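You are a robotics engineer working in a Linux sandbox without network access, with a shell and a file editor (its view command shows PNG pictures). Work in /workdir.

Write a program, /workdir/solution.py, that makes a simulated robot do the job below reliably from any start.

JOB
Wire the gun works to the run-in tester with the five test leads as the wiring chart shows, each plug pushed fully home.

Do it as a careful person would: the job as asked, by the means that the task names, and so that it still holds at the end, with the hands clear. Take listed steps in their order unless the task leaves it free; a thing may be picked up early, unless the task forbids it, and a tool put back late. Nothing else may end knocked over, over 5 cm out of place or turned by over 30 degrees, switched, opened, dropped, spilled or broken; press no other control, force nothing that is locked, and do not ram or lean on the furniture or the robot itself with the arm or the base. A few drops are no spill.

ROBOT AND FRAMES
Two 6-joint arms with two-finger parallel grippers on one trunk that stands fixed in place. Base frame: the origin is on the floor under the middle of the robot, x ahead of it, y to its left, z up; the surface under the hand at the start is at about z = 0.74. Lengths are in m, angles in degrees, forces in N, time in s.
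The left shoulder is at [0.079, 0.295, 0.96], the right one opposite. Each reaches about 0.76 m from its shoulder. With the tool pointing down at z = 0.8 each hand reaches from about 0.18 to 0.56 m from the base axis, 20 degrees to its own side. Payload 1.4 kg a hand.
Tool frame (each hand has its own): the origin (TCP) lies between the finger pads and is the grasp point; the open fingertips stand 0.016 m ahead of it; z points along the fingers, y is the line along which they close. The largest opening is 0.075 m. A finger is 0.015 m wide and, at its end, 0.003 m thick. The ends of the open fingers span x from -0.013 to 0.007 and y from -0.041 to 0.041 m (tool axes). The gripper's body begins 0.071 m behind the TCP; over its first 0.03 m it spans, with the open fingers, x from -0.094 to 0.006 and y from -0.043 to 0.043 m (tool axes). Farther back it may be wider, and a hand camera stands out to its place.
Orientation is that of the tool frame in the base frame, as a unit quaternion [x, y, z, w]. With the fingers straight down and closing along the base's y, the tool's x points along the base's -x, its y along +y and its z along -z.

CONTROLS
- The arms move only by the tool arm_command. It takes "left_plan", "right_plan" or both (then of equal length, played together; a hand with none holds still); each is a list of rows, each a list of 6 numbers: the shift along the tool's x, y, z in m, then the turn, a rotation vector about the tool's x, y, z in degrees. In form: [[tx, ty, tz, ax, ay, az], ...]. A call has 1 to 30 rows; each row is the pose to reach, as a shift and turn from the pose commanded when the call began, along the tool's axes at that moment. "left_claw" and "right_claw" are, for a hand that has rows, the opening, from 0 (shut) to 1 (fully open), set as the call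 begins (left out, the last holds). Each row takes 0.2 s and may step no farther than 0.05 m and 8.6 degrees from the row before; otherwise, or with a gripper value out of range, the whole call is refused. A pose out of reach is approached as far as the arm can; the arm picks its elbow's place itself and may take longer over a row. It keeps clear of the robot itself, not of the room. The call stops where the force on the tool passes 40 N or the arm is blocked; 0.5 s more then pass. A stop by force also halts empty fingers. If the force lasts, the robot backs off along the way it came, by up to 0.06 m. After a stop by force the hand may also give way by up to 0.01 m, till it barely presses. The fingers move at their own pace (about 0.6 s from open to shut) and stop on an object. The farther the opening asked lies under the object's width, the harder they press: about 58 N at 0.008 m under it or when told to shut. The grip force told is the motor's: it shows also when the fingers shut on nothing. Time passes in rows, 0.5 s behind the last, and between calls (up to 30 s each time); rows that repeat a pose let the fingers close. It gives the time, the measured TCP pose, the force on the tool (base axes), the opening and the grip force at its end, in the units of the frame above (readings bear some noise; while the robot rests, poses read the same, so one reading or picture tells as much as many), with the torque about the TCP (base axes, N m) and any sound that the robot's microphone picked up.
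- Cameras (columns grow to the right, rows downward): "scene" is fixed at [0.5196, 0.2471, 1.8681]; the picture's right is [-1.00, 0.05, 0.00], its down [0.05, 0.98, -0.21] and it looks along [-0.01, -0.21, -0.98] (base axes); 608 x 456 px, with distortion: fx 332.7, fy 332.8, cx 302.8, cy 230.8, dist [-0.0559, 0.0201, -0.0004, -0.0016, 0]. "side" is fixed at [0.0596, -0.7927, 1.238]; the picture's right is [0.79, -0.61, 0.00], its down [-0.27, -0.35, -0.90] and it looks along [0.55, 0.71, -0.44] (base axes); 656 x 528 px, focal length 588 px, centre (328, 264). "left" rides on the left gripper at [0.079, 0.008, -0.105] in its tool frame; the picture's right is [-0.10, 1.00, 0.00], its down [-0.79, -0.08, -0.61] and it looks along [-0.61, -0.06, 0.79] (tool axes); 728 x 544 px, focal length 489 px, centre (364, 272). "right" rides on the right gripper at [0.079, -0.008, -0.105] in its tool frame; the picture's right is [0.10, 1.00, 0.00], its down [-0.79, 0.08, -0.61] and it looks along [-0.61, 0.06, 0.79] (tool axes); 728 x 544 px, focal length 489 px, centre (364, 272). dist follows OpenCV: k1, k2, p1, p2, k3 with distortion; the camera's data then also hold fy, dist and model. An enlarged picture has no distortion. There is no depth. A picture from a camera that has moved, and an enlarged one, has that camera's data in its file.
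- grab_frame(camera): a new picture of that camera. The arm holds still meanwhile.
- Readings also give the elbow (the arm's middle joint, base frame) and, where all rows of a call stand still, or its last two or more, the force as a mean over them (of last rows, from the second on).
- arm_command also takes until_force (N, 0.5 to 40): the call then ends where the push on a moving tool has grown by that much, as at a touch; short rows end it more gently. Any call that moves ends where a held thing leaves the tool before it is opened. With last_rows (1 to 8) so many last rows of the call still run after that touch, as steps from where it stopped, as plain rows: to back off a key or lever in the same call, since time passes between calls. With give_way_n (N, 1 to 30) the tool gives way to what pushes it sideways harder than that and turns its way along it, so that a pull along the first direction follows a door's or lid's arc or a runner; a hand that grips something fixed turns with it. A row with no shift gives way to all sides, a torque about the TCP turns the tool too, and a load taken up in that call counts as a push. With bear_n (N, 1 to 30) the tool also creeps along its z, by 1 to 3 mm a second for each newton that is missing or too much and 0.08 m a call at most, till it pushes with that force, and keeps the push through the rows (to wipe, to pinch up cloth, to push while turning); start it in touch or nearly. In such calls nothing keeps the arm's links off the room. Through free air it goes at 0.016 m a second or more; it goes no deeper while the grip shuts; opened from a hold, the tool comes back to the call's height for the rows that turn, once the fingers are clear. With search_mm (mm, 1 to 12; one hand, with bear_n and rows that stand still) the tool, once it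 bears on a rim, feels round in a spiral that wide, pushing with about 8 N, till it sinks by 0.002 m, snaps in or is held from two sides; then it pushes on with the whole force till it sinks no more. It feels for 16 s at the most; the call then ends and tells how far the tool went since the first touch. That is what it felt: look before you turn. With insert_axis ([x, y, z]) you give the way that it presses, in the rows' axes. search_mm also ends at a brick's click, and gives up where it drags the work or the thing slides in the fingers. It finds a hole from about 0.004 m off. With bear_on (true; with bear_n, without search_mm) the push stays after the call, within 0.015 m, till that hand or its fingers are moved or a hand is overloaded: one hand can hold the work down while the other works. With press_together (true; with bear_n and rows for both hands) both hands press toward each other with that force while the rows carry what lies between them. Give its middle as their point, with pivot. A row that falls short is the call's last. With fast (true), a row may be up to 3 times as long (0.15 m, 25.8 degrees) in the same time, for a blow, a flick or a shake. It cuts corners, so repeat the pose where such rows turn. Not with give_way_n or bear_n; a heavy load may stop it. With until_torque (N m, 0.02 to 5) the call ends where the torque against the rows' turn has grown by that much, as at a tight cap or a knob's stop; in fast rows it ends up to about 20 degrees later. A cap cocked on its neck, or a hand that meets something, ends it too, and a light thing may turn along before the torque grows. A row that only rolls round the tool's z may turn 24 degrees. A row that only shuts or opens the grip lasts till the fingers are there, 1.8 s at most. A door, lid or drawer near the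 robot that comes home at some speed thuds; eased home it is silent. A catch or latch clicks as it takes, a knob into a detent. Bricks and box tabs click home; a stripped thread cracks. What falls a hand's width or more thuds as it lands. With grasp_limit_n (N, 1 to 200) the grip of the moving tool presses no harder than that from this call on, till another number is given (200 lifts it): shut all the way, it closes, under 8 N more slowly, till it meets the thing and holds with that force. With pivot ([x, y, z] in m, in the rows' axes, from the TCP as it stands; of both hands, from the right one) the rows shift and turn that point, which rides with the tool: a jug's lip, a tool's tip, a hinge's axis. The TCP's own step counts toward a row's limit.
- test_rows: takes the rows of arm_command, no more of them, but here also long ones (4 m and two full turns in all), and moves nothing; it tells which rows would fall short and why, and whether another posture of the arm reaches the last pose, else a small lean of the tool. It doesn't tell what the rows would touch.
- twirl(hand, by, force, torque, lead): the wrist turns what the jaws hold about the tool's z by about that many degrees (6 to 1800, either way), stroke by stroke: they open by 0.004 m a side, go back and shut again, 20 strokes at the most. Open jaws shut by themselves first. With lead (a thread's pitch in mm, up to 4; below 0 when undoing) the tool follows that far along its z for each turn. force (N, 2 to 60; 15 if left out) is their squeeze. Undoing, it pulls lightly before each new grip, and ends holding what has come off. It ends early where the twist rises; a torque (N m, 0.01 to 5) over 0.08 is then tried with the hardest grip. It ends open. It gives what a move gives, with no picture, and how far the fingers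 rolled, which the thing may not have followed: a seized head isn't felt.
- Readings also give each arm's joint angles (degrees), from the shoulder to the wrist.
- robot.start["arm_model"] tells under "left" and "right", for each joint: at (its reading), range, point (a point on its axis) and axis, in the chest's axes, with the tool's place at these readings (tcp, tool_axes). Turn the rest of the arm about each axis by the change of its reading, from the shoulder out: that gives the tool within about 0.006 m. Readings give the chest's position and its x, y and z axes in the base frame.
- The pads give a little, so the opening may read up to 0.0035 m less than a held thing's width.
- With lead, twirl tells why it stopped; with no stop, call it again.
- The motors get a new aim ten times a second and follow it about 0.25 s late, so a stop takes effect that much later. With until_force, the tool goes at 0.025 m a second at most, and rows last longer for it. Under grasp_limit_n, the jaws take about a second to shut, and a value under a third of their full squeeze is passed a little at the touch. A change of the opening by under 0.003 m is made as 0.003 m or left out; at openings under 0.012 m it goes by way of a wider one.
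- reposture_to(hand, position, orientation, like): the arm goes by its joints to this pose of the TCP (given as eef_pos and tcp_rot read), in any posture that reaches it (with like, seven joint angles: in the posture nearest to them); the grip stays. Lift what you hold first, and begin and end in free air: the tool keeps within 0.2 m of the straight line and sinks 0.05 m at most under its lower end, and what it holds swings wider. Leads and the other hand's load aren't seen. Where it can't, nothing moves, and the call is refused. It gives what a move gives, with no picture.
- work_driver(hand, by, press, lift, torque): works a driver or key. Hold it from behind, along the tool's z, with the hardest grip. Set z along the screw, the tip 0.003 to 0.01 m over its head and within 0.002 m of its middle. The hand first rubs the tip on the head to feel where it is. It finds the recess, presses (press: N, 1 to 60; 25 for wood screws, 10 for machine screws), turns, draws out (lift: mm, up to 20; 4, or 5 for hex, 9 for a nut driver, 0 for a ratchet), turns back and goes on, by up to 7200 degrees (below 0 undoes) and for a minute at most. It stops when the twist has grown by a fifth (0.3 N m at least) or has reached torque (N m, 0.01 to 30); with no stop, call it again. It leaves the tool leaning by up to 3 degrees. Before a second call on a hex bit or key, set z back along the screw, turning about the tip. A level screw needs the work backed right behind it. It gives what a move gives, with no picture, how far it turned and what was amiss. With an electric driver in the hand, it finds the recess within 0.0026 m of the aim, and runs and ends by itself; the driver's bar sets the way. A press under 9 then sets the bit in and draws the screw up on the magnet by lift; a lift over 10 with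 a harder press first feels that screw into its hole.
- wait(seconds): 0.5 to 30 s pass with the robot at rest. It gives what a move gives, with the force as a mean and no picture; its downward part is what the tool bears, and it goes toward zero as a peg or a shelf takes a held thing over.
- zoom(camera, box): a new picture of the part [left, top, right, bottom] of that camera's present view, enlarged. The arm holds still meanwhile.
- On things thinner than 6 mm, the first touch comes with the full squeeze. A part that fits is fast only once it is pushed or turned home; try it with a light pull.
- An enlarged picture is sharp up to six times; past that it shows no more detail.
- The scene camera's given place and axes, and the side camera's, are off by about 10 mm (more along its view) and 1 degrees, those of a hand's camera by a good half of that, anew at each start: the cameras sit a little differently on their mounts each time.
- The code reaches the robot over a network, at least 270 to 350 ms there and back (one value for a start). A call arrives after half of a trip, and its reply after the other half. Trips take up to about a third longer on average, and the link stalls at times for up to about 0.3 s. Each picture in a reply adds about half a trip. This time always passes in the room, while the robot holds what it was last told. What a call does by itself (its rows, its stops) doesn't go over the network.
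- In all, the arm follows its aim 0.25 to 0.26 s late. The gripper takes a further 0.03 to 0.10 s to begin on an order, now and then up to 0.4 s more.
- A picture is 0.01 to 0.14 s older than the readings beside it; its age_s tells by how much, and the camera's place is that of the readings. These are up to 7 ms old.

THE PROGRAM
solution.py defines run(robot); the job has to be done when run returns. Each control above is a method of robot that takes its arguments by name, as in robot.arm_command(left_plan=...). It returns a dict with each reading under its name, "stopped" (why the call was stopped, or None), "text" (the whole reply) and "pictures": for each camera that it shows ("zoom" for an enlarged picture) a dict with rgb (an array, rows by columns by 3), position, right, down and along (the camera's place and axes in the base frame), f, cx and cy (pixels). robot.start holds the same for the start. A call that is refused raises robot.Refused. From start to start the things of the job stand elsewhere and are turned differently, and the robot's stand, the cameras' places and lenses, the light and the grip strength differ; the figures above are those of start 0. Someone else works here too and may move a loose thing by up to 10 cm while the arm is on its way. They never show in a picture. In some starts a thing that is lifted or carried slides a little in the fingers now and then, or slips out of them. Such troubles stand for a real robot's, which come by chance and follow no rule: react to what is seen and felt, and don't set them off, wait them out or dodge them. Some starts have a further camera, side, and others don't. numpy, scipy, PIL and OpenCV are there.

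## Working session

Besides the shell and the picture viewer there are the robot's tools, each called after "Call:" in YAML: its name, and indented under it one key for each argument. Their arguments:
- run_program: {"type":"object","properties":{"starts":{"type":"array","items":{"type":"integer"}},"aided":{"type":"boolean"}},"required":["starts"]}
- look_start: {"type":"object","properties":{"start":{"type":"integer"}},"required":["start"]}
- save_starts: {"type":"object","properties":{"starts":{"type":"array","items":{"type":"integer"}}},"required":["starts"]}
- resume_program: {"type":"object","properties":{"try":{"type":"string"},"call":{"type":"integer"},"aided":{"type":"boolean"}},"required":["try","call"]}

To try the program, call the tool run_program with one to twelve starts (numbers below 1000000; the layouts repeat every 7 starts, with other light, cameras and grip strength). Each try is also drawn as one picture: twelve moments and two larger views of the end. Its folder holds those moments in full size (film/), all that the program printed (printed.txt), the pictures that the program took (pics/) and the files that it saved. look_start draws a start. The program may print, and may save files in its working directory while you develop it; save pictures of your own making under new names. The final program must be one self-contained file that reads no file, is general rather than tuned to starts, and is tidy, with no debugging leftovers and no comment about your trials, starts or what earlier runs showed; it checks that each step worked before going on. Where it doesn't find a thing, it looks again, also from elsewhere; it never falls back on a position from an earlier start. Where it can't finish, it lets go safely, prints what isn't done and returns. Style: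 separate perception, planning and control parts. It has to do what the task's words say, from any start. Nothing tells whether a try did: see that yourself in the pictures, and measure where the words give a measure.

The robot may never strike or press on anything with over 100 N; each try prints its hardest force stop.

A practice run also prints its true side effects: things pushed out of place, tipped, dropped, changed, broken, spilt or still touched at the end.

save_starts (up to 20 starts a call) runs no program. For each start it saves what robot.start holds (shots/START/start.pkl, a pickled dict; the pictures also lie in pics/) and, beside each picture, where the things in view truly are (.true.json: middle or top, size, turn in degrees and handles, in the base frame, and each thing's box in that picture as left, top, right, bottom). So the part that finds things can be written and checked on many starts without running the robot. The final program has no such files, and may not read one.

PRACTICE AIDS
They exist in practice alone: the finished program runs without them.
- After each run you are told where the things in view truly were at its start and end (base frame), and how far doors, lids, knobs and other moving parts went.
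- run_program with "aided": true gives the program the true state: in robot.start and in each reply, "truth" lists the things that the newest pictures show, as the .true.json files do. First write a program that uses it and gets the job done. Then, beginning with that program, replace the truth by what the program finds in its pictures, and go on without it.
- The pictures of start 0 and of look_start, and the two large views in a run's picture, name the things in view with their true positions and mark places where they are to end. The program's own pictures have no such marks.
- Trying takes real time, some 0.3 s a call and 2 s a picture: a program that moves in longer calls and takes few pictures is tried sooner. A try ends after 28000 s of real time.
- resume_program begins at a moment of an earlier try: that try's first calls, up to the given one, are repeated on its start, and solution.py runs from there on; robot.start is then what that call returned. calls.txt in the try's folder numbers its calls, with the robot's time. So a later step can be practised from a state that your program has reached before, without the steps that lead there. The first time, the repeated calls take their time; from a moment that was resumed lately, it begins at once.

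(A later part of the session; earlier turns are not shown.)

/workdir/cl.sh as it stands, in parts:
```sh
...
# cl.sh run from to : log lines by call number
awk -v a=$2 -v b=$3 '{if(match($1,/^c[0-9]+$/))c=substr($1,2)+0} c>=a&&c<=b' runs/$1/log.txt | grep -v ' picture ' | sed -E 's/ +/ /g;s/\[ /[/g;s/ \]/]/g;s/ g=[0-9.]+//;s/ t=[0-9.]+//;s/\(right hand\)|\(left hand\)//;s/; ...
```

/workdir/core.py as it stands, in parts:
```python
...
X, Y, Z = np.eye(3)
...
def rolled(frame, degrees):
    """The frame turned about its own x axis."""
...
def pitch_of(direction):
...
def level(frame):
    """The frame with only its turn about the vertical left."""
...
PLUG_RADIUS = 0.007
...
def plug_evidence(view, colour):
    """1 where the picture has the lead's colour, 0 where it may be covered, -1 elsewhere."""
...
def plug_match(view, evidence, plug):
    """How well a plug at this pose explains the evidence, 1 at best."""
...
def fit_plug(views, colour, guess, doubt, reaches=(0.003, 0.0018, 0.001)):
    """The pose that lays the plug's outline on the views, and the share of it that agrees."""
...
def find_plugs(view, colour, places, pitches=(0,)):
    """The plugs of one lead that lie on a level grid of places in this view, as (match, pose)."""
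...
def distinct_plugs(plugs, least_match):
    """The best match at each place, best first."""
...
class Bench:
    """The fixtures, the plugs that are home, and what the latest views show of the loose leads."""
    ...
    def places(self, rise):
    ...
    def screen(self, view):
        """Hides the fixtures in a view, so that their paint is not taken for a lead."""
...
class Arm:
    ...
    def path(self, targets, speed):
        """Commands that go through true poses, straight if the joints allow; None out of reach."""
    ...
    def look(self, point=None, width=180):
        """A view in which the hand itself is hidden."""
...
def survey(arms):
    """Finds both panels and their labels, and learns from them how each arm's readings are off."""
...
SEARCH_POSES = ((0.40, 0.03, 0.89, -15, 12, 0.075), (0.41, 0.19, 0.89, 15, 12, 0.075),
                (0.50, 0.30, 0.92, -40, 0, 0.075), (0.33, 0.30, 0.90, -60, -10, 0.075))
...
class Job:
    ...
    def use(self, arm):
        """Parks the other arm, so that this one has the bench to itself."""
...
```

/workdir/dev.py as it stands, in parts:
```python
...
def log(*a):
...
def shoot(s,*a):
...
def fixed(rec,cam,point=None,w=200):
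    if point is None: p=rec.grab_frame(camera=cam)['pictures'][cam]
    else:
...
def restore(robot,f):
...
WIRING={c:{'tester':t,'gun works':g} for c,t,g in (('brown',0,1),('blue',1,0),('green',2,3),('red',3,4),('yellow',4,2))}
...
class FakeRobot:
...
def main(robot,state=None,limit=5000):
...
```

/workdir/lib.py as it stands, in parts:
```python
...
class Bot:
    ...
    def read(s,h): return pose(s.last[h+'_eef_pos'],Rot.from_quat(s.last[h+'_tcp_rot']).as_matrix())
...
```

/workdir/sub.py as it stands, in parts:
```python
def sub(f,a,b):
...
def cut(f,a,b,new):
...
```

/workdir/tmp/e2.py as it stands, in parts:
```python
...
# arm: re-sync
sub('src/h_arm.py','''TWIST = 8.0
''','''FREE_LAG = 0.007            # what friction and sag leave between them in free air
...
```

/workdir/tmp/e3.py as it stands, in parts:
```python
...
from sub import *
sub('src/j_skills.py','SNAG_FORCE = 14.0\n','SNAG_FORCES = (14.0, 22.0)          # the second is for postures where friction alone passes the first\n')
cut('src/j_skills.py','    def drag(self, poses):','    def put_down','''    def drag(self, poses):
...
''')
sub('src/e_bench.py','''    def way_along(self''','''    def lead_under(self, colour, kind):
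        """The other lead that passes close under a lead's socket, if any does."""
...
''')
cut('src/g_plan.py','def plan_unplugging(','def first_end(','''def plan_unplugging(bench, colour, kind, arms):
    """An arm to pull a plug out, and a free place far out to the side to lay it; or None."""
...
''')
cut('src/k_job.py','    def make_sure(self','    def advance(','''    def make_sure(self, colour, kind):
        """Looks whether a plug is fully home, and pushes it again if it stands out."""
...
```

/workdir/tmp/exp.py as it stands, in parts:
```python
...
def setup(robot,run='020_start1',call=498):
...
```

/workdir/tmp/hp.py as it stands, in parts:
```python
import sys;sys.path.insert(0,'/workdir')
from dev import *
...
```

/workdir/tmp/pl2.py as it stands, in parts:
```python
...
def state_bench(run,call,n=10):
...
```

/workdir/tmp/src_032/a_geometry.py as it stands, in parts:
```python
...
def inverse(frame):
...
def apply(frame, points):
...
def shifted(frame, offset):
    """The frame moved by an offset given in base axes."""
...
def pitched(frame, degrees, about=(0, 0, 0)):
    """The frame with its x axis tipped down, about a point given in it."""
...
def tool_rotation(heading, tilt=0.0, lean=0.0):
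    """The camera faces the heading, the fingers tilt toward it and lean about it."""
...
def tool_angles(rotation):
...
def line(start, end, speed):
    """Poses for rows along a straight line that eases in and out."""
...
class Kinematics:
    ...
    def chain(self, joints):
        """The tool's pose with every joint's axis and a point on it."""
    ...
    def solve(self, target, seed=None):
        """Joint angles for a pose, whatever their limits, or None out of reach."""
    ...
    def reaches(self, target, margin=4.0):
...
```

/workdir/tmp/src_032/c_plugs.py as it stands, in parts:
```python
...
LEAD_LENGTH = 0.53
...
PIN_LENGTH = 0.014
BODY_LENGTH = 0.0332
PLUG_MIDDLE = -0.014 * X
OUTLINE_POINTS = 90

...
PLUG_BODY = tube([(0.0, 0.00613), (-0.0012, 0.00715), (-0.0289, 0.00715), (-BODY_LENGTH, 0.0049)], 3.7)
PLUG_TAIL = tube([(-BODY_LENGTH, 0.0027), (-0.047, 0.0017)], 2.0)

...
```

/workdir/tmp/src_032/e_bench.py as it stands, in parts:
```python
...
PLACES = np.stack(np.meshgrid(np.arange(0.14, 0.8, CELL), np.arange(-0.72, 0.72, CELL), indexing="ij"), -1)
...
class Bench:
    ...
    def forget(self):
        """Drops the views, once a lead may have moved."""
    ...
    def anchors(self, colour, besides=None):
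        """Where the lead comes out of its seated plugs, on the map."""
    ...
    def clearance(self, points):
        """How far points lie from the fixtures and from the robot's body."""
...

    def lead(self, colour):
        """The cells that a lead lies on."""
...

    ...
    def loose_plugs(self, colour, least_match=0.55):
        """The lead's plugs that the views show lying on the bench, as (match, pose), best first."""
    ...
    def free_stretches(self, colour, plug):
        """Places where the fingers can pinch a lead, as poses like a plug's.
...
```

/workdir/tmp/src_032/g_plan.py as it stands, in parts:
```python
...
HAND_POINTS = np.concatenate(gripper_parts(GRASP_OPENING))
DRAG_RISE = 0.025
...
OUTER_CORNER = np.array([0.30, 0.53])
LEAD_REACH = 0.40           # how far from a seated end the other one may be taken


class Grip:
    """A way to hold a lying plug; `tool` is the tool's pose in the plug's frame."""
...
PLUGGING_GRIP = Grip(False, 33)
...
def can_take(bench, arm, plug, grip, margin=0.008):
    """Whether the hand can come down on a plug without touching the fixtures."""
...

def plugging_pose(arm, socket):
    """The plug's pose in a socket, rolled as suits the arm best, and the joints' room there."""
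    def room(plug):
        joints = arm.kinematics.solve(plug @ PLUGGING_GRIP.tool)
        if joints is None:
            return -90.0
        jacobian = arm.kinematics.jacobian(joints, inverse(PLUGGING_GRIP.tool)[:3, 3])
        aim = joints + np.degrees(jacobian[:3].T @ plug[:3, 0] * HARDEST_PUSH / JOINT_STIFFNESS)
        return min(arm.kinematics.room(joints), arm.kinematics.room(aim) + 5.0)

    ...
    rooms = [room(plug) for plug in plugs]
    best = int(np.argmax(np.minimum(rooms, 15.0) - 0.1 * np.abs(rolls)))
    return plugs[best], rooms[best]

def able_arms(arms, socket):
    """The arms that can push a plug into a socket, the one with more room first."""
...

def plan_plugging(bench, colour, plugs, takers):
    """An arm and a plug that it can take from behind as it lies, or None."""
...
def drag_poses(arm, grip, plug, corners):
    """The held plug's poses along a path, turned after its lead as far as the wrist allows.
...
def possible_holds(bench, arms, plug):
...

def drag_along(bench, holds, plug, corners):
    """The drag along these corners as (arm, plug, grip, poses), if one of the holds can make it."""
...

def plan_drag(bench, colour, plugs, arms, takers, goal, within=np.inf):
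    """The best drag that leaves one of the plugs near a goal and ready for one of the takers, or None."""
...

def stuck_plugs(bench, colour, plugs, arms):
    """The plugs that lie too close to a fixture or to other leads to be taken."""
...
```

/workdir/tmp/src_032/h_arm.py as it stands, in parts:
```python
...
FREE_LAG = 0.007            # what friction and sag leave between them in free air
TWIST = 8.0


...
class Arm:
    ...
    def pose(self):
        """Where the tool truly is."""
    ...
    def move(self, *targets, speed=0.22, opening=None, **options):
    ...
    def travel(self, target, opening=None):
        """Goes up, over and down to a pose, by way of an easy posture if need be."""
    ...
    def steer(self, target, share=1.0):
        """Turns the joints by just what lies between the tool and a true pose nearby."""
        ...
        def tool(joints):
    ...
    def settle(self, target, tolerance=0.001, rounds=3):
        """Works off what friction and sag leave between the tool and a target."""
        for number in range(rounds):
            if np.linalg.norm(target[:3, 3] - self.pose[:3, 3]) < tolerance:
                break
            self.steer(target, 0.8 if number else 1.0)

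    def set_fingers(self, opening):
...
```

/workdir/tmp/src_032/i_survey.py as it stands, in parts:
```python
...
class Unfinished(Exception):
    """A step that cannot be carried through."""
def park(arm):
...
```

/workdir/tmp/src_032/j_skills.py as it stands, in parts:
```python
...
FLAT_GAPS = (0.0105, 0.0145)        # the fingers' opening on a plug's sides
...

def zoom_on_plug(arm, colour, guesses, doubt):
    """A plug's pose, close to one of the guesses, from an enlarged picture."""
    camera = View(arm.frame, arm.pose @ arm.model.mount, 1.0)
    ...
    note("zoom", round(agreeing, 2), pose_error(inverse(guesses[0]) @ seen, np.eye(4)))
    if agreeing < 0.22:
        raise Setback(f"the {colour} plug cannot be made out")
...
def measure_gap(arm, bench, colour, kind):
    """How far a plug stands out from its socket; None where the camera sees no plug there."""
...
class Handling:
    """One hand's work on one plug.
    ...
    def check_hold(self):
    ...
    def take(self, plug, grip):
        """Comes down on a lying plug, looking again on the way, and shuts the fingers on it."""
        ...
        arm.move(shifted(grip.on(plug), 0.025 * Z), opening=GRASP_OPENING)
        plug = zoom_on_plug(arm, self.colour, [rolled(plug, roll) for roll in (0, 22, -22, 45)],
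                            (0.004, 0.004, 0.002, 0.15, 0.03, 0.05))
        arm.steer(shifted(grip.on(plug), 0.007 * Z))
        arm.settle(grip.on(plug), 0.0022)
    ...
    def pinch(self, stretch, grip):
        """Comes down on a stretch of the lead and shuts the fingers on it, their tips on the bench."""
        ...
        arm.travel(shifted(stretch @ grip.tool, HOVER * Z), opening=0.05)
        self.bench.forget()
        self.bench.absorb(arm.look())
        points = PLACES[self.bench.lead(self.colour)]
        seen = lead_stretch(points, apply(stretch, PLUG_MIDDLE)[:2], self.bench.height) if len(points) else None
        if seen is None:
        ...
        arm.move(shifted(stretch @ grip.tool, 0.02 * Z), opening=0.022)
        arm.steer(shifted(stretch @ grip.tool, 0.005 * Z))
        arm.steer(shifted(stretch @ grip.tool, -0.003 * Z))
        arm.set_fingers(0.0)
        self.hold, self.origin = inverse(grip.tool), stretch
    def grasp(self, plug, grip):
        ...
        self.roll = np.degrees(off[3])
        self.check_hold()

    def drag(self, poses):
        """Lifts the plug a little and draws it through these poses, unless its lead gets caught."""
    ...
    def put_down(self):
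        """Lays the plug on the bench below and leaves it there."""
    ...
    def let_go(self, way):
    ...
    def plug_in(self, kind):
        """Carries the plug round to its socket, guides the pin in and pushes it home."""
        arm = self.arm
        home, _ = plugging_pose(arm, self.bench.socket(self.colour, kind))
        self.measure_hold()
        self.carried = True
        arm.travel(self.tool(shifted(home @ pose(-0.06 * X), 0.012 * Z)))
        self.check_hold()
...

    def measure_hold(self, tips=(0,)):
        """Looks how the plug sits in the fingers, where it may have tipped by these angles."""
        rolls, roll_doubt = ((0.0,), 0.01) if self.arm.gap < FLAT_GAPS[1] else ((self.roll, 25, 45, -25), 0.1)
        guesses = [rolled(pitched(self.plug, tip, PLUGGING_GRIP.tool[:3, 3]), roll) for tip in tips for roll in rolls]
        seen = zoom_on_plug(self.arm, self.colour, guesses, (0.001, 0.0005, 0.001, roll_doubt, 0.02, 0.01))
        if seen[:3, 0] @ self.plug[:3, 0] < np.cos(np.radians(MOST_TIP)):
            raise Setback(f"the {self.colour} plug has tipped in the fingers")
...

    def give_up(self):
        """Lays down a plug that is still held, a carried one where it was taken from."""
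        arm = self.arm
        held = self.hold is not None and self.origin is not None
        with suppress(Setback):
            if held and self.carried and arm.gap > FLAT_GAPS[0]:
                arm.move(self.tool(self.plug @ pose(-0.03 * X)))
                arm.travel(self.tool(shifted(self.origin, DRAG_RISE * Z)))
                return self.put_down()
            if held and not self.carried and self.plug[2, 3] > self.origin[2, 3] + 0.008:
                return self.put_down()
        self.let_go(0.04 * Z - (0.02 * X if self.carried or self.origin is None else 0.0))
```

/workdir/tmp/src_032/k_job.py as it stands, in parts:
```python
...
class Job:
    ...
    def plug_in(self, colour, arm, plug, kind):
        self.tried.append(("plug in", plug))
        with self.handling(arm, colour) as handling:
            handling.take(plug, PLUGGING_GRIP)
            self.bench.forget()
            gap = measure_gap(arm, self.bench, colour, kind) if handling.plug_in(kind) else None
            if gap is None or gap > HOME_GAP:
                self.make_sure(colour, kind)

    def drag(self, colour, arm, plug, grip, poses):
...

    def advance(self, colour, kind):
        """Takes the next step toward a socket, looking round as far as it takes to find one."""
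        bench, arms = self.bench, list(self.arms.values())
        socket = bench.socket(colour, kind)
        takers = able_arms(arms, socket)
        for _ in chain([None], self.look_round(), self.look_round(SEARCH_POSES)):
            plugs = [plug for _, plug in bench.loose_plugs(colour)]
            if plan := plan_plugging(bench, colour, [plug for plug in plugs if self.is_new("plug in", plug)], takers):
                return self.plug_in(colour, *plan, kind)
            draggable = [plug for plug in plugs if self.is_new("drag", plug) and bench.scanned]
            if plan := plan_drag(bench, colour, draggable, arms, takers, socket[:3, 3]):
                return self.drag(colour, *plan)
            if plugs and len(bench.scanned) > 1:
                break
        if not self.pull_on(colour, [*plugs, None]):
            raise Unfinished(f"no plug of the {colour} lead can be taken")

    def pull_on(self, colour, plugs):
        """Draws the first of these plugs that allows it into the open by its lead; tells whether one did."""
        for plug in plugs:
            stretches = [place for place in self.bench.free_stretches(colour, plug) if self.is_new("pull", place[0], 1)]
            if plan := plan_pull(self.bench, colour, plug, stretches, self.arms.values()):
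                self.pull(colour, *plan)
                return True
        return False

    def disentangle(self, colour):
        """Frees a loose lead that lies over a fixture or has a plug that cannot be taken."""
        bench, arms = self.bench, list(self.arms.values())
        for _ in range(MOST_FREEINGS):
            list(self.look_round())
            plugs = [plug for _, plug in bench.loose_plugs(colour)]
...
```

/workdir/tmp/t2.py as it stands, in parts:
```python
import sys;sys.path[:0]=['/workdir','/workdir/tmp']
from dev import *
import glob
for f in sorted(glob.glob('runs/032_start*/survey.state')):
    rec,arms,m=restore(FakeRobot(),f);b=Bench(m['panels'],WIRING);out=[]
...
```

```bash
cd /workdir; export OMP_NUM_THREADS=1; cat > tmp/t1.py <<'E'
import sys;sys.path[:0]=['/workdir','/workdir/tmp']
from dev import *
from hp import look
import core,glob
core.note=lambda *w:None
# all first zooms in run 032: sight picture + zoom picture
for f in sorted(glob.glob('runs/032_start*/log.txt')):
    d=f[:-8];rec,arms,m=restore(FakeRobot(),d+'/survey.state');b=Bench(m['panels'],WIRING);L=open(f).read().split('\n')
    for i,l in enumerate(L):
        if not l.startswith(('STEP drag','STEP plug_in')):continue
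        pics=[];z=None
        for k in L[i+1:i+14]:
            if 'picture' in k:pics.append(int(k.split()[-1]))
            if '> zoom' in k: z=np.array(k.replace('[',' ').replace(']',' ').split()[2:],float);break
            if 'PRINT' in k:break
        if z is None or len(pics)!=2 or (abs(z[3])<2.5 and abs(z[5])<5):continue
        c=l.split()[2];v0,_=look(f'{d}/p{pics[0]:03d}.pkl');v,dd=look(f'{d}/p{pics[1]:03d}.pkl')
        at=np.array(l[l.index('[')+1:l.index(']')].split(),float)
        fits=[(s,P) for s,P in distinct_plugs(find_plugs(b.screen(v0),c,b.places(PLUG_RADIUS),(0,11,22)),0.5) if np.linalg.norm(P[:2,3]-at)<.03]
        if not fits: continue
        g=fits[0][1];ev=plug_evidence(v,c);out=[]
        for G in (g,level(g)):
            R=[fit_plug([v],c,rolled(G,roll),(0.004,0.004,0.002,0.15,0.03,0.05)) for roll in (0,22,-22,45)]
            s,P=max(((a+plug_match(v,ev,P),P) for P,a in R),key=lambda t:t[0]);out.append(f"{s:.2f} dz {1e3*(P[2,3]-b.height-PLUG_RADIUS):5.1f} pitch {pitch_of(P[:,0]):3.0f}")
        print(d[-3:],pics[1],c,l.split()[1][:4],round(pitch_of(g[:,0])),' | '.join(out))
E
python3 tmp/t1.py
```

```text
100 106 blue drag 0 1.82 dz   3.7 pitch   7 | 1.82 dz   3.7 pitch   7
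100 229 green drag 0 1.77 dz  -2.6 pitch   1 | 1.78 dz  -3.2 pitch   2
101 124 green drag 0 1.77 dz  -3.5 pitch   1 | 1.77 dz  -3.5 pitch   1
103 66 blue plug 0 1.82 dz   2.9 pitch  -2 | 1.82 dz   2.9 pitch  -2
103 144 brown plug 11 1.56 dz   1.6 pitch   5 | 1.81 dz   3.1 pitch  -1
104 150 red plug 0 1.79 dz   3.4 pitch  -1 | 1.79 dz   3.4 pitch  -1
104 222 brown drag 0 1.75 dz  -2.8 pitch   2 | 1.73 dz  -2.9 pitch   2
105 183 green plug 0 1.75 dz   0.5 pitch   5 | 1.75 dz   0.5 pitch   5
105 247 yellow drag 0 1.87 dz  -2.7 pitch   1 | 1.87 dz  -2.7 pitch   1
106 51 blue plug 0 1.80 dz   3.0 pitch  -2 | 1.80 dz   3.0 pitch  -2
106 89 blue drag 0 1.61 dz   2.9 pitch  -0 | 1.61 dz   2.9 pitch  -0
107 57 brown drag 22 1.67 dz  -8.8 pitch  16 | 1.77 dz  -0.7 pitch   2
107 64 brown drag 22 1.67 dz  -9.4 pitch  17 | 1.80 dz  -2.0 pitch   3
107 549 brown plug 0 1.63 dz   4.7 pitch   1 | 1.63 dz   4.7 pitch   1
108 84 blue plug 11 1.80 dz   0.3 pitch   4 | 1.82 dz   0.0 pitch   3
108 132 green drag 0 1.78 dz   4.9 pitch   5 | 1.78 dz   4.9 pitch   5
108 285 red drag 0 1.86 dz  -2.8 pitch   2 | 1.86 dz  -2.9 pitch   2
108 337 yellow drag 0 1.88 dz  -2.6 pitch   1 | 1.88 dz  -2.7 pitch   2
110 53 blue plug 0 1.81 dz   3.4 pitch  -2 | 1.81 dz   3.4 pitch  -2
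110 216 green drag 0 1.78 dz  -3.4 pitch   2 | 1.78 dz  -3.4 pitch   2
110 224 green plug 0 1.61 dz   0.7 pitch   1 | 1.61 dz   0.7 pitch   1
110 365 red plug 0 1.80 dz   3.0 pitch  -2 | 1.80 dz   3.1 pitch  -2
112 124 green drag 0 1.82 dz  -3.8 pitch   2 | 1.83 dz  -3.8 pitch   2
112 178 green drag 0 1.78 dz   5.0 pitch  -2 | 1.78 dz   5.0 pitch  -2
112 186 green drag 22 1.81 dz  -0.8 pitch  13 | 1.55 dz  -2.1 pitch   3
112 267 yellow drag 0 1.87 dz  -3.0 pitch   1 | 1.87 dz  -3.0 pitch   1
112 496 yellow plug 0 1.80 dz   2.7 pitch  -1 | 1.80 dz   2.7 pitch  -1
```

```bash
cd /workdir; export OMP_NUM_THREADS=1; cat > tmp/e1.py <<'E'
import sys;sys.path.insert(0,'/workdir')
from sub import *
J='src/j_skills.py';K='src/k_job.py';G='src/g_plan.py';H='src/h_arm.py';B='src/e_bench.py'
sub(J,'''        plug = zoom_on_plug(arm, self.colour, [rolled(plug, roll) for roll in (0, 22, -22, 45)],
                            (0.004, 0.004, 0.002, 0.15, 0.03, 0.05))
''','''        guesses = [rolled(pitched(level(plug), pitch), roll)
                   for pitch in {0, round(pitch_of(plug[:, 0]))} for roll in (0, 22, -22, 45)]
        plug = zoom_on_plug(arm, self.colour, guesses, (0.004, 0.004, 0.002, 0.15, 0.03, 0.05))
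''')
sub(J,'''        arm.steer(shifted(stretch @ grip.tool, 0.005 * Z))
        arm.steer(shifted(stretch @ grip.tool, -0.003 * Z))
''','''        arm.steer(shifted(stretch @ grip.tool, 0.007 * Z))
        arm.settle(shifted(stretch @ grip.tool, -0.002 * Z), 0.0, 1)
''')
sub(H,'''        """Works off what friction and sag leave between the tool and a target."""
        for number in range(rounds):
            if np.linalg.norm(target[:3, 3] - self.pose[:3, 3]) < tolerance:
                break
            self.steer(target, 0.8 if number else 1.0)
''','''        """Works off what friction and sag leave between the tool and a target, or touches down close to it."""
        def miss():
            return np.linalg.norm(target[:3, 3] - self.pose[:3, 3])

        try:
            for number in range(rounds):
                if miss() > tolerance:
                    self.steer(target, 0.8 if number else 1.0)
        except Setback:
            if miss() > NEAR_ENOUGH:
                raise
''')
sub(H,'TWIST = 8.0\n','NEAR_ENOUGH = 0.009\nTWIST = 8.0\n')
sub(J,'''def zoom_on_plug(arm, colour, guesses, doubt):
    """A plug's pose, close to one of the guesses, from an enlarged picture."""''','''def zoom_on_plug(arm, colour, guesses, doubt, least_agreeing=0.22):
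    """A plug's pose, close to one of the guesses, from an enlarged picture."""''')
sub(J,'if agreeing < 0.22:','if agreeing < least_agreeing:')
sub(J,'''    def measure_hold(self, tips=(0,)):
''','''    def measure_hold(self, tips=(0,), least_agreeing=0.2):
''')
sub(J,'''        seen = zoom_on_plug(self.arm, self.colour, guesses, (0.001, 0.0005, 0.001, roll_doubt, 0.02, 0.01))
''','''        doubt = (0.001, 0.0005, 0.001, roll_doubt, 0.02, 0.01)
        seen = zoom_on_plug(self.arm, self.colour, guesses, doubt, least_agreeing)
''')
sub(J,'''        self.check_hold()
        self.measure_hold()
        error =''','''        self.check_hold()
        self.measure_hold(least_agreeing=0.0)       # so close up, the panel tints the plug's edges
        error =''')
sub(J,'''        home, _ = plugging_pose(arm, self.bench.socket(self.colour, kind))
        self.measure_hold()
''','''        self.measure_hold()
        home, _ = plugging_pose(arm, self.bench.socket(self.colour, kind), inverse(self.hold))
''')
sub(J,"                arm.move(self.tool(self.plug @ pose(-0.03 * X)))\n","                arm.steer(self.tool(self.plug @ pose(-0.03 * X)))       # held back where the pin has caught\n")
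sub(G,'''def plugging_pose(arm, socket):
    """The plug's pose in a socket, rolled as suits the arm best, and the joints' room there."""
    def room(plug):
        joints = arm.kinematics.solve(plug @ PLUGGING_GRIP.tool)
        if joints is None:
            return -90.0
        jacobian = arm.kinematics.jacobian(joints, inverse(PLUGGING_GRIP.tool)[:3, 3])
''','''def plugging_pose(arm, socket, tool=PLUGGING_GRIP.tool):
    """The plug's pose in a socket, rolled as suits the arm best, and the joints' room there."""
    def room(plug):
        joints = arm.kinematics.solve(plug @ tool)
        if joints is None:
            return -90.0
        jacobian = arm.kinematics.jacobian(joints, inverse(tool)[:3, 3])
''')
sub(G,'np.minimum(rooms, 15.0)','np.minimum(rooms, 18.0)')
sub(K,'''        with self.handling(arm, colour) as handling:
            handling.take(plug, PLUGGING_GRIP)
            self.bench.forget()
            gap = measure_gap(arm, self.bench, colour, kind) if handling.plug_in(kind) else None
            if gap is None or gap > HOME_GAP:
                self.make_sure(colour, kind)
''','''        gap = None
        with self.handling(arm, colour) as handling:
            handling.take(plug, PLUGGING_GRIP)
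            self.bench.forget()
            if handling.plug_in(kind):
                gap = measure_gap(arm, self.bench, colour, kind)
        if handling.carried and (gap is None or gap > HOME_GAP):
            self.make_sure(colour, kind)
''')
sub(K,'''                self.bench.forget()
                return False
            if gap < HOME_GAP or''','''                self.bench.forget()
                return False
            self.bench.seated.add((colour, kind))
            if gap < HOME_GAP or''')
# which plug first
sub(G,'''def plan_plugging(''','''def urgent_plugs(bench, plugs, socket):
    """Of two plugs, one that must not be left lying, as the lead would then swing out over the bench's edge."""
    def room(plug):
        ends = np.array([apply(frame, -TAIL_END * X) for frame in (plug, socket)])
        bend = np.sqrt(max((LEAD_LENGTH / 2 - TAIL_END) ** 2 - (np.ptp(ends[:, 1]) / 2) ** 2, 0.0))
        return ends[:, 0].mean() - bend - bench.front_edge()

    return [plug for plug in sorted(plugs, key=room)[:1] if len(plugs) == 2 and room(plug) < 0.0]


def plan_plugging(''')
sub('src/c_plugs.py','BODY_LENGTH = 0.0332\n','BODY_LENGTH = 0.0332\nTAIL_END = 0.047\n')
sub('src/c_plugs.py','(-0.047, 0.0017)','(-TAIL_END, 0.0017)')
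sub(B,'''    def lead(self, colour):''','''    def front_edge(self):
        """The x at which the bench top ends toward the robot."""
        return PLACES[self.top.mean(1) > 0.3, 0, 0].min(initial=PLACES[-1, 0, 0])

    def hangs_over(self, colour):
        """Whether a lead runs out over the front edge."""
        return (PLACES[self.lead(colour), 0] < self.front_edge() + 0.016).sum() > 2

    def lead(self, colour):''')
cut(K,'''    def advance(self''','''    def pull_on(self''','''    def advance(self, colour, kind):
        """Takes the next step toward a socket, looking round as far as it takes to find one."""
        bench, arms = self.bench, list(self.arms.values())
        socket = bench.socket(colour, kind)
        for _ in chain([None], self.look_round(), self.look_round(SEARCH_POSES)):
            plugs = [plug for _, plug in bench.loose_plugs(colour)]
            urgent = urgent_plugs(bench, plugs, socket)
            if self.bring(colour, kind, urgent) or (bench.scanned or not urgent) and self.bring(colour, kind, plugs):
                return
            if len(bench.scanned) > 1 and (plugs or bench.hangs_over(colour)):
                break
        if not plugs and bench.hangs_over(colour):
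            stretches = [place for place in bench.free_stretches(colour, None) if self.is_new("pull", place[0], 1)]
            if plan := plan_hoist(bench, colour, stretches, arms):
                return self.pull(colour, *plan)
        if not self.pull_on(colour, [*plugs, None]):
            raise Unfinished(f"no plug of the {colour} lead can be taken")

    def bring(self, colour, kind, plugs):
        """Plugs in one of these plugs, or else drags one to where it can be; tells whether either was tried."""
        bench, arms = self.bench, list(self.arms.values())
        socket = bench.socket(colour, kind)
        takers = able_arms(arms, socket) if plugs else []
        if plan := plan_plugging(bench, colour, [plug for plug in plugs if self.is_new("plug in", plug)], takers):
            self.plug_in(colour, *plan, kind)
        elif plan := plan_drag(bench, colour, [plug for plug in plugs if self.is_new("drag", plug) and bench.scanned],
                               arms, takers, socket[:3, 3]):
            self.drag(colour, *plan)
        return plan is not None

''')
sub(G,'''def stuck_plugs(''','''def plan_hoist(bench, colour, stretches, arms):
    """A pull up over the seated end and down beside it, which brings a hanging end back onto the bench; or None."""
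    for (stretch, beyond), anchor in product(stretches[:12], bench.anchors(colour)):
        slack = LEAD_LENGTH - TAIL_END - beyond - 0.01
        for arm, grip in possible_holds(bench, arms, stretch):
            ways = [(-0.6, 0.0, 0.65), (0.55, 0.0, 0.83), (0.1, 0.6 * arm.side, 0.75), (-0.35, 0.85 * arm.side, 0.0)]
            places = np.r_[anchor, stretch[2, 3] + DRAG_RISE] + slack * np.array(ways)
            poses = [pose(place, stretch[:3, :3]) for place in places]
            if can_carry(bench, arm, grip, poses):
                return arm, stretch, grip, poses
    return None


def stuck_plugs(''')
cut(G,'def drag_along(','def plan_drag(','''def can_carry(bench, arm, grip, poses):
    """Whether the hand can take what it holds through these poses and lay it down at the last."""
    points = np.concatenate([apply(held @ grip.tool, HAND_POINTS) for held in poses])
    return (bench.clearance(points).min() > 0.012 and can_take(bench, arm, shifted(poses[-1], -DRAG_RISE * Z), grip, 0.005)
            and all(arm.kinematics.reaches(held @ grip.tool, 3.0) for held in poses))


def drag_along(bench, holds, plug, corners):
    """The drag along these corners as (arm, plug, grip, poses), if one of the holds can make it."""
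    for arm, grip in holds:
        poses = drag_poses(arm, grip, plug, corners)
        if can_carry(bench, arm, grip, poses):
            return arm, plug, grip, poses
    return None


''')
E
python3 tmp/e1.py && ./build.sh; cat > tmp/t3.py <<'E'
import sys;sys.path[:0]=['/workdir','/workdir/tmp']
from dev import *
from pl2 import state_bench
for run,call in (('032_start112',806),('032_start112',856),('032_start112',907),('032_start112',1099),('032_start108',992)):
    arms,b=state_bench(run,call,18);S=b.free_stretches('yellow',None)
    print(call,'edge',b.front_edge(),b.hangs_over('yellow'),[c for c in WIRING if b.hangs_over(c)],[(P[:2,3].round(2).tolist(),round(l,2)) for P,l in S[:4]])
    p=plan_hoist(b,'yellow',S,arms)
    if p:print(p[0].hand,p[1][:2,3],p[2].reverse,p[2].tilt,[P[:3,3].round(2).tolist() for P in p[3]])
E
python3 tmp/t3.py
```

```text
806 edge 0.20800000000000007 True ['blue', 'yellow'] [([0.26, 0.08], np.float64(0.33)), ([0.28, 0.07], np.float64(0.35))]
856 edge 0.20800000000000007 True ['blue', 'yellow'] [([0.22, -0.01], np.float64(0.28))]
907 edge 0.20800000000000007 True ['yellow'] [([0.24, 0.12], np.float64(0.29)), ([0.29, 0.13], np.float64(0.34))]
1099 edge 0.20800000000000007 True ['yellow'] [([0.28, 0.11], np.float64(0.34)), ([0.3, 0.11], np.float64(0.36))]
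992 edge 0.21000000000000008 True ['blue', 'yellow'] [([0.23, 0.11], np.float64(0.29)), ([0.28, 0.1], np.float64(0.34)), ([0.29, 0.09], np.float64(0.36))]
```

```bash
cd /workdir; export OMP_NUM_THREADS=1; cat > tmp/t4.py <<'E'
import sys;sys.path[:0]=['/workdir','/workdir/tmp']
from dev import *
from pl2 import state_bench
arms,b=state_bench('032_start112',806,18);a=arms[0] if arms[0].hand=='left' else arms[1]
for y in (0.2,0.04,-0.1):
  for x in (0.42,0.47,0.52):
    print(x,y,[[round(a.kinematics.room(a.kinematics.solve(pose([x,y,z],tool_rotation(0,t))))) for t in (3,15,30,45)] for z in (0.9,0.95,1.0)])
S=b.free_stretches('yellow',None);st,be=S[0];print(possible_holds(b,arms,st),[(g.reverse,g.tilt,tool_angles((st@g.tool)[:3,:3])) for _,g in possible_holds(b,arms,st)])
E
python3 tmp/t4.py
```

```text
0.42 0.2 [[25, 41, 59, 42], [14, 30, 50, 50], [2, 19, 39, 59]]
0.47 0.2 [[17, 36, 59, 53], [5, 25, 48, 61], [-90, 13, 37, 60]]
0.52 0.2 [[-13, 28, 54, 65], [-90, 15, 45, 67], [-90, -90, 33, 58]]
0.42 0.04 [[13, 30, 51, 59], [-2, 19, 40, 59], [-90, 5, 28, 50]]
0.47 0.04 [[-90, 19, 45, 62], [-90, 1, 35, 57], [-90, -90, 21, 47]]
0.52 0.04 [[-90, -90, 28, 52], [-90, -90, 15, 44], [-90, -90, -14, 33]]
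0.42 -0.1 [[-90, -90, 11, 35], [-90, -90, -90, 25], [-90, -90, -90, 10]]
0.47 -0.1 [[-90, -90, -90, 22], [-90, -90, -90, 9], [-90, -90, -90, -90]]
0.52 -0.1 [[-90, -90, -90, -1], [-90, -90, -90, -90], [-90, -90, -90, -90]]
[(<core.Arm object at 0x7f51fb0f82f0>, <core.Grip object at 0x7f51fb084550>), (<core.Arm object at 0x7f51fb0f82f0>, <core.Grip object at 0x7f51fb5569e0>), (<core.Arm object at 0x7f521076ca50>, <core.Grip object at 0x7f51fb084550>), (<core.Arm object at 0x7f521076ca50>, <core.Grip object at 0x7f51fb084690>)] [(True, 3, array([-12.41,   3.  ,   0.  ])), (True, 12, array([-12.41,  12.  ,   0.  ])), (True, 3, array([-12.41,   3.  ,   0.  ])), (False, 3, array([167.59,   3.  ,   0.  ]))]
```

```bash
cd /workdir; export OMP_NUM_THREADS=1; cat > tmp/e2.py <<'E'
import sys;sys.path.insert(0,'/workdir')
from sub import *
J='src/j_skills.py';K='src/k_job.py';G='src/g_plan.py'
cut(G,'def plan_hoist(','def stuck_plugs(','''def plan_hoist(bench, colour, stretches, arms):
    """A pull up over the seated end and down beside it, which brings a hanging end back onto the bench; or None."""
    for (stretch, beyond), anchor in product(stretches[:12], bench.anchors(colour)):
        slack = LEAD_LENGTH - TAIL_END - beyond - 0.01
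        own_side_first = sorted(arms, key=lambda arm: -arm.side * anchor[1])
        for (arm, grip), side in product(possible_holds(bench, own_side_first, stretch), (1, -1)):
            tool = stretch @ grip.tool
            heading = tool_angles(tool[:3, :3])[0]
            middle = np.r_[anchor, tool[2, 3] + DRAG_RISE]
            poses = [pose(middle + slack * np.multiply(way, [1, side * arm.side, 1]), tool_rotation(heading, tilt))
                     @ inverse(grip.tool) for *way, tilt in HOIST_WAYS]
            poses[-1] = level(poses[-1])
            if can_carry(bench, arm, grip, poses):
                return arm, stretch, grip, poses
    return None


''')
sub(G,'''LEAD_REACH = 0.40           # how far from a seated end the other one may be taken
''','''LEAD_REACH = 0.40           # how far from a seated end the other one may be taken
HOIST_WAYS = ((-0.6, 0.0, 0.65, 15), (0.55, 0.0, 0.83, 40),     # directions from a seated end, the hand's tilt
              (0.1, 0.6, 0.75, 30), (-0.45, 0.8, 0.0, 3))
''')
cut(J,'    def give_up(self):',None,'''    def give_up(self):
        """Lays down what is still held: where it was taken from, if it has been lifted to the fixtures."""
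        arm = self.arm
        lost = self.hold is None or self.origin is None or self.carried and arm.gap < FLAT_GAPS[0]
        rise = 0.0 if lost else self.plug[2, 3] - self.origin[2, 3]
        with suppress(Setback):
            if rise > 0.008:
                if self.carried:
                    arm.steer(self.tool(self.plug @ pose(-0.03 * X)))       # held back if the pin has caught
                if self.carried or rise > 2 * DRAG_RISE:
                    arm.travel(self.tool(shifted(self.origin, DRAG_RISE * Z)))
                return self.put_down()
        self.let_go(0.04 * Z - (0.02 * X if self.carried or self.origin is None else 0.0))
''')
E
python3 tmp/e2.py && ./build.sh; python3 tmp/t3.py | grep -v edge
```

```text
left [0.2613 0.0769] True 3 [[0.32, 0.04, 0.86], [0.49, 0.04, 0.88], [0.43, 0.13, 0.87], [0.34, 0.16, 0.77]]
left [0.2423 0.1244] True 3 [[0.3, 0.04, 0.88], [0.52, 0.04, 0.91], [0.43, 0.15, 0.9], [0.32, 0.18, 0.77]]
left [0.2847 0.1109] True 3 [[0.33, 0.04, 0.85], [0.49, 0.04, 0.87], [0.43, 0.12, 0.86], [0.35, 0.15, 0.77]]
left [0.2344 0.113 ] True 3 [[0.3, 0.04, 0.88], [0.52, 0.04, 0.91], [0.43, 0.15, 0.9], [0.32, 0.19, 0.77]]
```

```bash
cd /workdir; export OMP_NUM_THREADS=1; python3 - <<'E'
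import sys;sys.path.insert(0,'/workdir')
from sub import *
G='src/g_plan.py'
sub(G,"slack = LEAD_LENGTH - TAIL_END - beyond - 0.01\n","slack = LEAD_LENGTH - TAIL_END - beyond\n")
sub(G,"middle = np.r_[anchor, tool[2, 3] + DRAG_RISE]\n","middle = np.r_[anchor + 0.01 * X[:2], tool[2, 3] + DRAG_RISE]\n")
E
./build.sh; python3 tmp/t3.py | grep -v edge; grep -A1 -E 'STATE s(806|744) ' runs/032_start112/log.txt | grep -o ' t [0-9.]*$'; grep -A1 'STATE s992 ' runs/032_start108/log.txt | grep -o ' t [0-9.]*$'
cat > solution.py <<'E'
import sys;sys.path.insert(0,"/workdir")
from dev import *
def run(robot):
    main(robot,"/workdir/runs/032_start112/s806.state",1050)
E
```

```text
left [0.2613 0.0769] True 3 [[0.33, 0.04, 0.86], [0.51, 0.04, 0.89], [0.44, 0.13, 0.87], [0.35, 0.16, 0.77]]
right [0.2423 0.1244] True 3 [[0.3, 0.04, 0.89], [0.53, 0.04, 0.92], [0.44, -0.08, 0.91], [0.33, -0.12, 0.77]]
left [0.2847 0.1109] True 12 [[0.33, 0.04, 0.86], [0.5, 0.04, 0.88], [0.44, 0.13, 0.87], [0.35, 0.16, 0.77]]
left [0.2344 0.113 ] True 3 [[0.3, 0.04, 0.89], [0.53, 0.04, 0.92], [0.44, 0.15, 0.91], [0.33, 0.2, 0.77]]
 t 1373.7
 t 1472.0
 t 1737.5
```

Call:
resume_program:
  try: "032_start112"
  call: 806

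```text
start 112: the program ran to its end; ended at 1900 s after 253 calls; force stops 0; side effects: none; picture: runs/033_start112/film.png
truly, at the start (base frame, m): brown test lead middle [0.541, -0.326, 0.743]; brown plug middle [0.388, -0.349, 0.747], turned 36.0 degrees; brown plug middle [0.388, -0.301, 0.747], turned 40.0 degrees; blue test lead middle [0.532, 0.314, 0.749]; blue plug middle [0.389, 0.269, 0.747], turned 49.0 degrees; blue plug middle [0.378, 0.316, 0.747], turned 11.0 degrees; green test lead middle [0.62, 0.291, 0.743]; green plug middle [0.465, 0.284, 0.747], turned 59.0 degrees; green plug middle [0.471, 0.332, 0.747], turned 52.0 degrees; red test lead middle [0.546, -0.43, 0.743]; red plug middle [0.392, -0.436, 0.747], turned -27.0 degrees; red plug middle [0.397, -0.388, 0.747], turned -69.0 degrees; yellow test lead middle [0.63, 0.448, 0.743]; yellow plug middle [0.48, 0.416, 0.747], turned 3.0 degrees; yellow plug middle [0.477, 0.464, 0.747], turned -59.0 degrees; wiring chart middle [0.692, 0.004, 0.907], turned -89.0 degrees
truly, at the end (base frame, m): brown test lead middle [0.339, 0.047, 0.755]; brown plug middle [0.467, 0.213, 0.776], turned 89.0 degrees; brown plug middle [0.467, -0.111, 0.776], turned -48.0 degrees; blue test lead middle [0.326, 0.054, 0.754]; blue plug middle [0.467, 0.169, 0.776], turned -81.0 degrees; blue plug middle [0.467, -0.067, 0.776], turned -66.0 degrees; green test lead middle [0.349, -0.046, 0.757]; green plug middle [0.467, -0.199, 0.776], turned 147.0 degrees; green plug middle [0.467, 0.125, 0.776], turned -79.0 degrees; red test lead middle [0.376, -0.112, 0.758]; red plug middle [0.467, 0.081, 0.776], turned -87.0 degrees; red plug middle [0.467, -0.243, 0.776], turned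 -22.0 degrees; yellow test lead middle [0.273, 0.058, 0.694]; yellow plug middle [0.466, 0.037, 0.776], turned -82.0 degrees; yellow plug middle [0.219, 0.067, 0.463], turned 92.0 degrees; wiring chart middle [0.692, 0.004, 0.907], turned -89.0 degrees
Trying again, as the yellow lead would not follow.
Trying again, as the yellow lead is no longer where it was.
Left for later, as no plug of the yellow lead can be taken.
Trying again, as the yellow lead would not follow.
```

```bash
cd /workdir; export OMP_NUM_THREADS=1; ./st.sh 033_start112; grep -B7 -A5 'would not follow' runs/033_start112/log.txt | grep -v picture| sed -E 's/ +/ /g;s/\[ /[/g;s/ \]/]/g;s/ g=[0-9.]+//;s/0\.([0-9]{3})[0-9]/.\1/g;s/; the commanded.*//' | cut -c1-230
```

```text
== 033_start112

827 pull yellow L [.26 .07] 167 r3 -> [.34 .17] < yellow lead would not follow.>
864 pull yellow L [.27 .07] 172 r3 -> [.35 .15] < yellow lead gone.> <LATER no plug of the yellow lead can be taken.> g0.2 g0.3 g-0.1 g0.1 g-0.2 g-0.1 g0.2 g0.3 g-0.1
936 pull yellow R [.26 .07] 179 r3 -> [.42 -.04]
988 pull yellow L [.22 -.01] 175 r-8 -> [0.4 .18]
1023 pull yellow L [.28 .08] 167 r3 -> [.34 .17] < yellow lead would not follow.>
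1059 pull yellow L [.28 .06] 166 r3 -> [.35 -.07]
KeyboardInterrupt
 c831 t=1511.3 l n=3 [0.273 .060 .773] [-12.7 2.7 -0.4] e=[-1.1 -0.1 1.4 -0.4 0.4 -0.1] F=[-0.3 1.1 0.5] gap=.021 
 c832 t=1512.8 l n=3 [.274 .058 .758] [-13. 3.2 -0.1] e=[-0.7 -0.5 0.9 -0.6 0.3 -0.2] F=[-0.1 0.3 1.1] gap=.021 
 c833 t=1514.3 l n=3 [.274 .058 .755] [-12.7 3.3 -0.1] e=[0.1 -1.2 6.5 -0.7 0. -0.1] F=[-0.8 1. 4.5] gap=.021 
 c834 t=1515.7 l n=2 [.274 .058 .755] [-12.7 3.3 -0.1] e=[0.3 -1.5 6.5 -0.7 0. -0.1] F=[-1.1 2. 6.] gap=.001 
 c835 t=1517.1 l n=3 [0.274 .060 .777] [-12.7 3.4 -0.3] e=[-0.8 1.1 -3.8 -0.3 -0. -0.] F=[0.4 0.2 -3.4] gap=.001 
 c836 t=1530.1 l n=22 [.457 .051 .868] [-14.8 26. 1.2] e=[99.2 -120.4 96.8 -4.9 -22.7 -1.8] F=[0.4 -0.9 -0.6] gap=.001 {'until_force': 14.0} || stopped in row 11 (left hand): the force on the tool changed by as much as was asked
PRINT Trying again, as the yellow lead would not follow.
 c837 t=1533.0 l n=10 [.292 .057 .779] [-11.8 6.5 0.5] e=[18.3 -3. 2.6 -0.4 -3.5 1.] F=[-0.4 -0.7 1.] gap=.001 
 c838 t=1534.4 l n=3 [.302 .053 .779] [-11.5 8.5 0.1] e=[11.1 -3.6 0.8 -0.8 -2. 0.5] F=[-2. 0.4 0.3] gap=.001 
 c839 t=1535.9 l n=3 [.305 .052 .769] [-11.3 3.7 0.2] e=[2.5 -1.1 1.5 0. -0.7 0.3] F=[-1.7 0.8 -0.2] gap=.001 
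 c840 t=1537.3 l n=3 [.306 .050 .755] [-11.4 3.5 -0.5] e=[5.5 -3.2 4. -0.6 -1.1 0.4] F=[-0.5 0.2 0.5] gap=.001 
 c841 t=1538.7 l n=3 [.306 .050 .755] [-11.5 3.4 -0.3] e=[8.2 -5.9 6.2 -0.9 -1.4 0.4] F=[-0.9 0.4 2.1] gap=.001 
--
 c1027 t=1842.8 l n=4 [0.288 .063 .770] [-12.3 3. 0.3] e=[-0.8 1.3 -2. 0.2 -0. 0.3] F=[-0.8 0.6 0.4] gap=.022 
 c1028 t=1844.3 l n=3 [.287 .062 .759] [-12.6 2.7 0.3] e=[-1.7 2.5 -2.3 0.6 0.2 0.4] F=[-0.7 0.9 1.9] gap=.022 
 c1029 t=1845.8 l n=3 [.288 .061 .755] [-12.6 2.8 0.4] e=[-2.2 2.7 2.8 1. 0.4 0.4] F=[-2.1 2.5 5.9] gap=.021 
 c1030 t=1847.3 l n=2 [.288 .060 .755] [-12.6 2.9 0.] e=[-1.8 1.7 3.2 0.7 0.3 0.4] F=[-0.9 1.9 4.3] gap=.001 
 c1031 t=1848.7 l n=3 [.285 .063 .773] [-12.6 2.3 0.7] e=[-3.4 2.4 -7.6 0.7 0.5 -0.1] F=[-0.9 0. -0.9] gap=.001 
 c1032 t=1859.8 l n=23 [.412 .053 .875] [-13.6 21. 2.] e=[56. -123.2 102.6 -2.8 -17.8 -0.8] F=[0.3 -0.1 -0.2] gap=.001 {'until_force': 14.0} || stopped in row 9 (left hand): the force on the tool changed by as much as was asked
PRINT Trying again, as the yellow lead would not follow.
 c1033 t=1862.3 l n=8 [.304 0.059 .782] [-12.2 6. 0.2] e=[16.2 -3.4 5.6 -0.6 -2.9 0.4] F=[-0.4 -0.8 1.] gap=.001 
 c1034 t=1863.7 l n=3 [0.302 .056 0.766] [-12.2 2.8 -0.2] e=[-3. -2.2 -2.3 -0.3 0.3 -0.] F=[-1.5 0.5 0.5] gap=.001 
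 c1035 t=1865.2 l n=3 [.303 .057 .755] [-12.1 2.6 -0.3] e=[-4.9 -3. 0.1 -0.4 0.8 0.] F=[-2. 0.4 3.5] gap=.001 
 c1036 t=1866.6 l n=3 [.303 .057 .755] [-12.2 2.6 -0.3] e=[-6.6 -4. 2.2 -0.6 1.3 -0.1] F=[-1.6 -0.1 3.3] gap=.001 
 c1037 t=1868.0 l n=2 [.302 .049 0.756] [-12.3 2.5 -2.7] e=[-7.8 -12.3 3.1 -3. 1.8 -0.3] F=[-1.4 -1.4 2.7] gap=.027 
```

```bash
cd /workdir; export OMP_NUM_THREADS=1; cat > solution.py <<'E'
import sys;sys.path[:0]=["/workdir","/workdir/tmp"]
from dev import *
from exp import setup
from pl2 import state_bench
def run(robot):
  try:
    rec,arms,b,job=setup(robot,'032_start112',806)
    os.chdir('/workdir') if False else None
    job.active=job.active or arms['left']
    list(job.look_round())
    arm,stretch,grip,poses=plan_hoist(b,'yellow',b.free_stretches('yellow',None),list(arms.values()))
    h=Handling(job.use(arm),b,'yellow');h.pinch(stretch,grip)
    cams=[c for c in ('side','scene') if c in rec.start['pictures']]
    def pics():
        fixed(rec,cams[0],np.array([0.3,0.05,0.72]),330 if cams[0]=='side' else 200);arm.shoot()
    pics();last=shifted(arm.pose,DRAG_RISE*Z);arm.move(last)
    for P in poses:
        T=h.tool(P);L=line(last,T,0.05)
        for Q in (L[len(L)//2],T):
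            try: arm.move(Q,speed=0.1)
            except Setback as e: log('SETBACK',e)
            pics()
        last=T
    h.put_down();park(arm);pics()
  except BaseException: log(traceback.format_exc())
E
```

```text
(no output)
```

Call:
resume_program:
  try: "032_start112"
  call: 806

```text
start 112: the program ran to its end; ended at 1563 s after 68 calls; force stops 0; side effects: none; picture: runs/034_start112/film.png
truly, at the start (base frame, m): brown test lead middle [0.541, -0.326, 0.743]; brown plug middle [0.388, -0.349, 0.747], turned 36.0 degrees; brown plug middle [0.388, -0.301, 0.747], turned 40.0 degrees; blue test lead middle [0.532, 0.314, 0.749]; blue plug middle [0.389, 0.269, 0.747], turned 49.0 degrees; blue plug middle [0.378, 0.316, 0.747], turned 11.0 degrees; green test lead middle [0.62, 0.291, 0.743]; green plug middle [0.465, 0.284, 0.747], turned 59.0 degrees; green plug middle [0.471, 0.332, 0.747], turned 52.0 degrees; red test lead middle [0.546, -0.43, 0.743]; red plug middle [0.392, -0.436, 0.747], turned -27.0 degrees; red plug middle [0.397, -0.388, 0.747], turned -69.0 degrees; yellow test lead middle [0.63, 0.448, 0.743]; yellow plug middle [0.48, 0.416, 0.747], turned 3.0 degrees; yellow plug middle [0.477, 0.464, 0.747], turned -59.0 degrees; wiring chart middle [0.692, 0.004, 0.907], turned -89.0 degrees
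truly, at the end (base frame, m): brown test lead middle [0.339, 0.049, 0.756]; brown plug middle [0.467, 0.213, 0.776], turned 92.0 degrees; brown plug middle [0.467, -0.111, 0.776], turned -48.0 degrees; blue test lead middle [0.328, 0.05, 0.753]; blue plug middle [0.467, 0.169, 0.775], turned -60.0 degrees; blue plug middle [0.467, -0.067, 0.776], turned -70.0 degrees; green test lead middle [0.349, -0.046, 0.756]; green plug middle [0.467, -0.199, 0.776], turned 147.0 degrees; green plug middle [0.467, 0.125, 0.776], turned -63.0 degrees; red test lead middle [0.369, -0.101, 0.756]; red plug middle [0.467, 0.081, 0.776], turned -72.0 degrees; red plug middle [0.467, -0.243, 0.776], turned -53.0 degrees; yellow test lead middle [0.275, 0.103, 0.699]; yellow plug middle [0.467, 0.037, 0.776], turned -88.0 degrees
```

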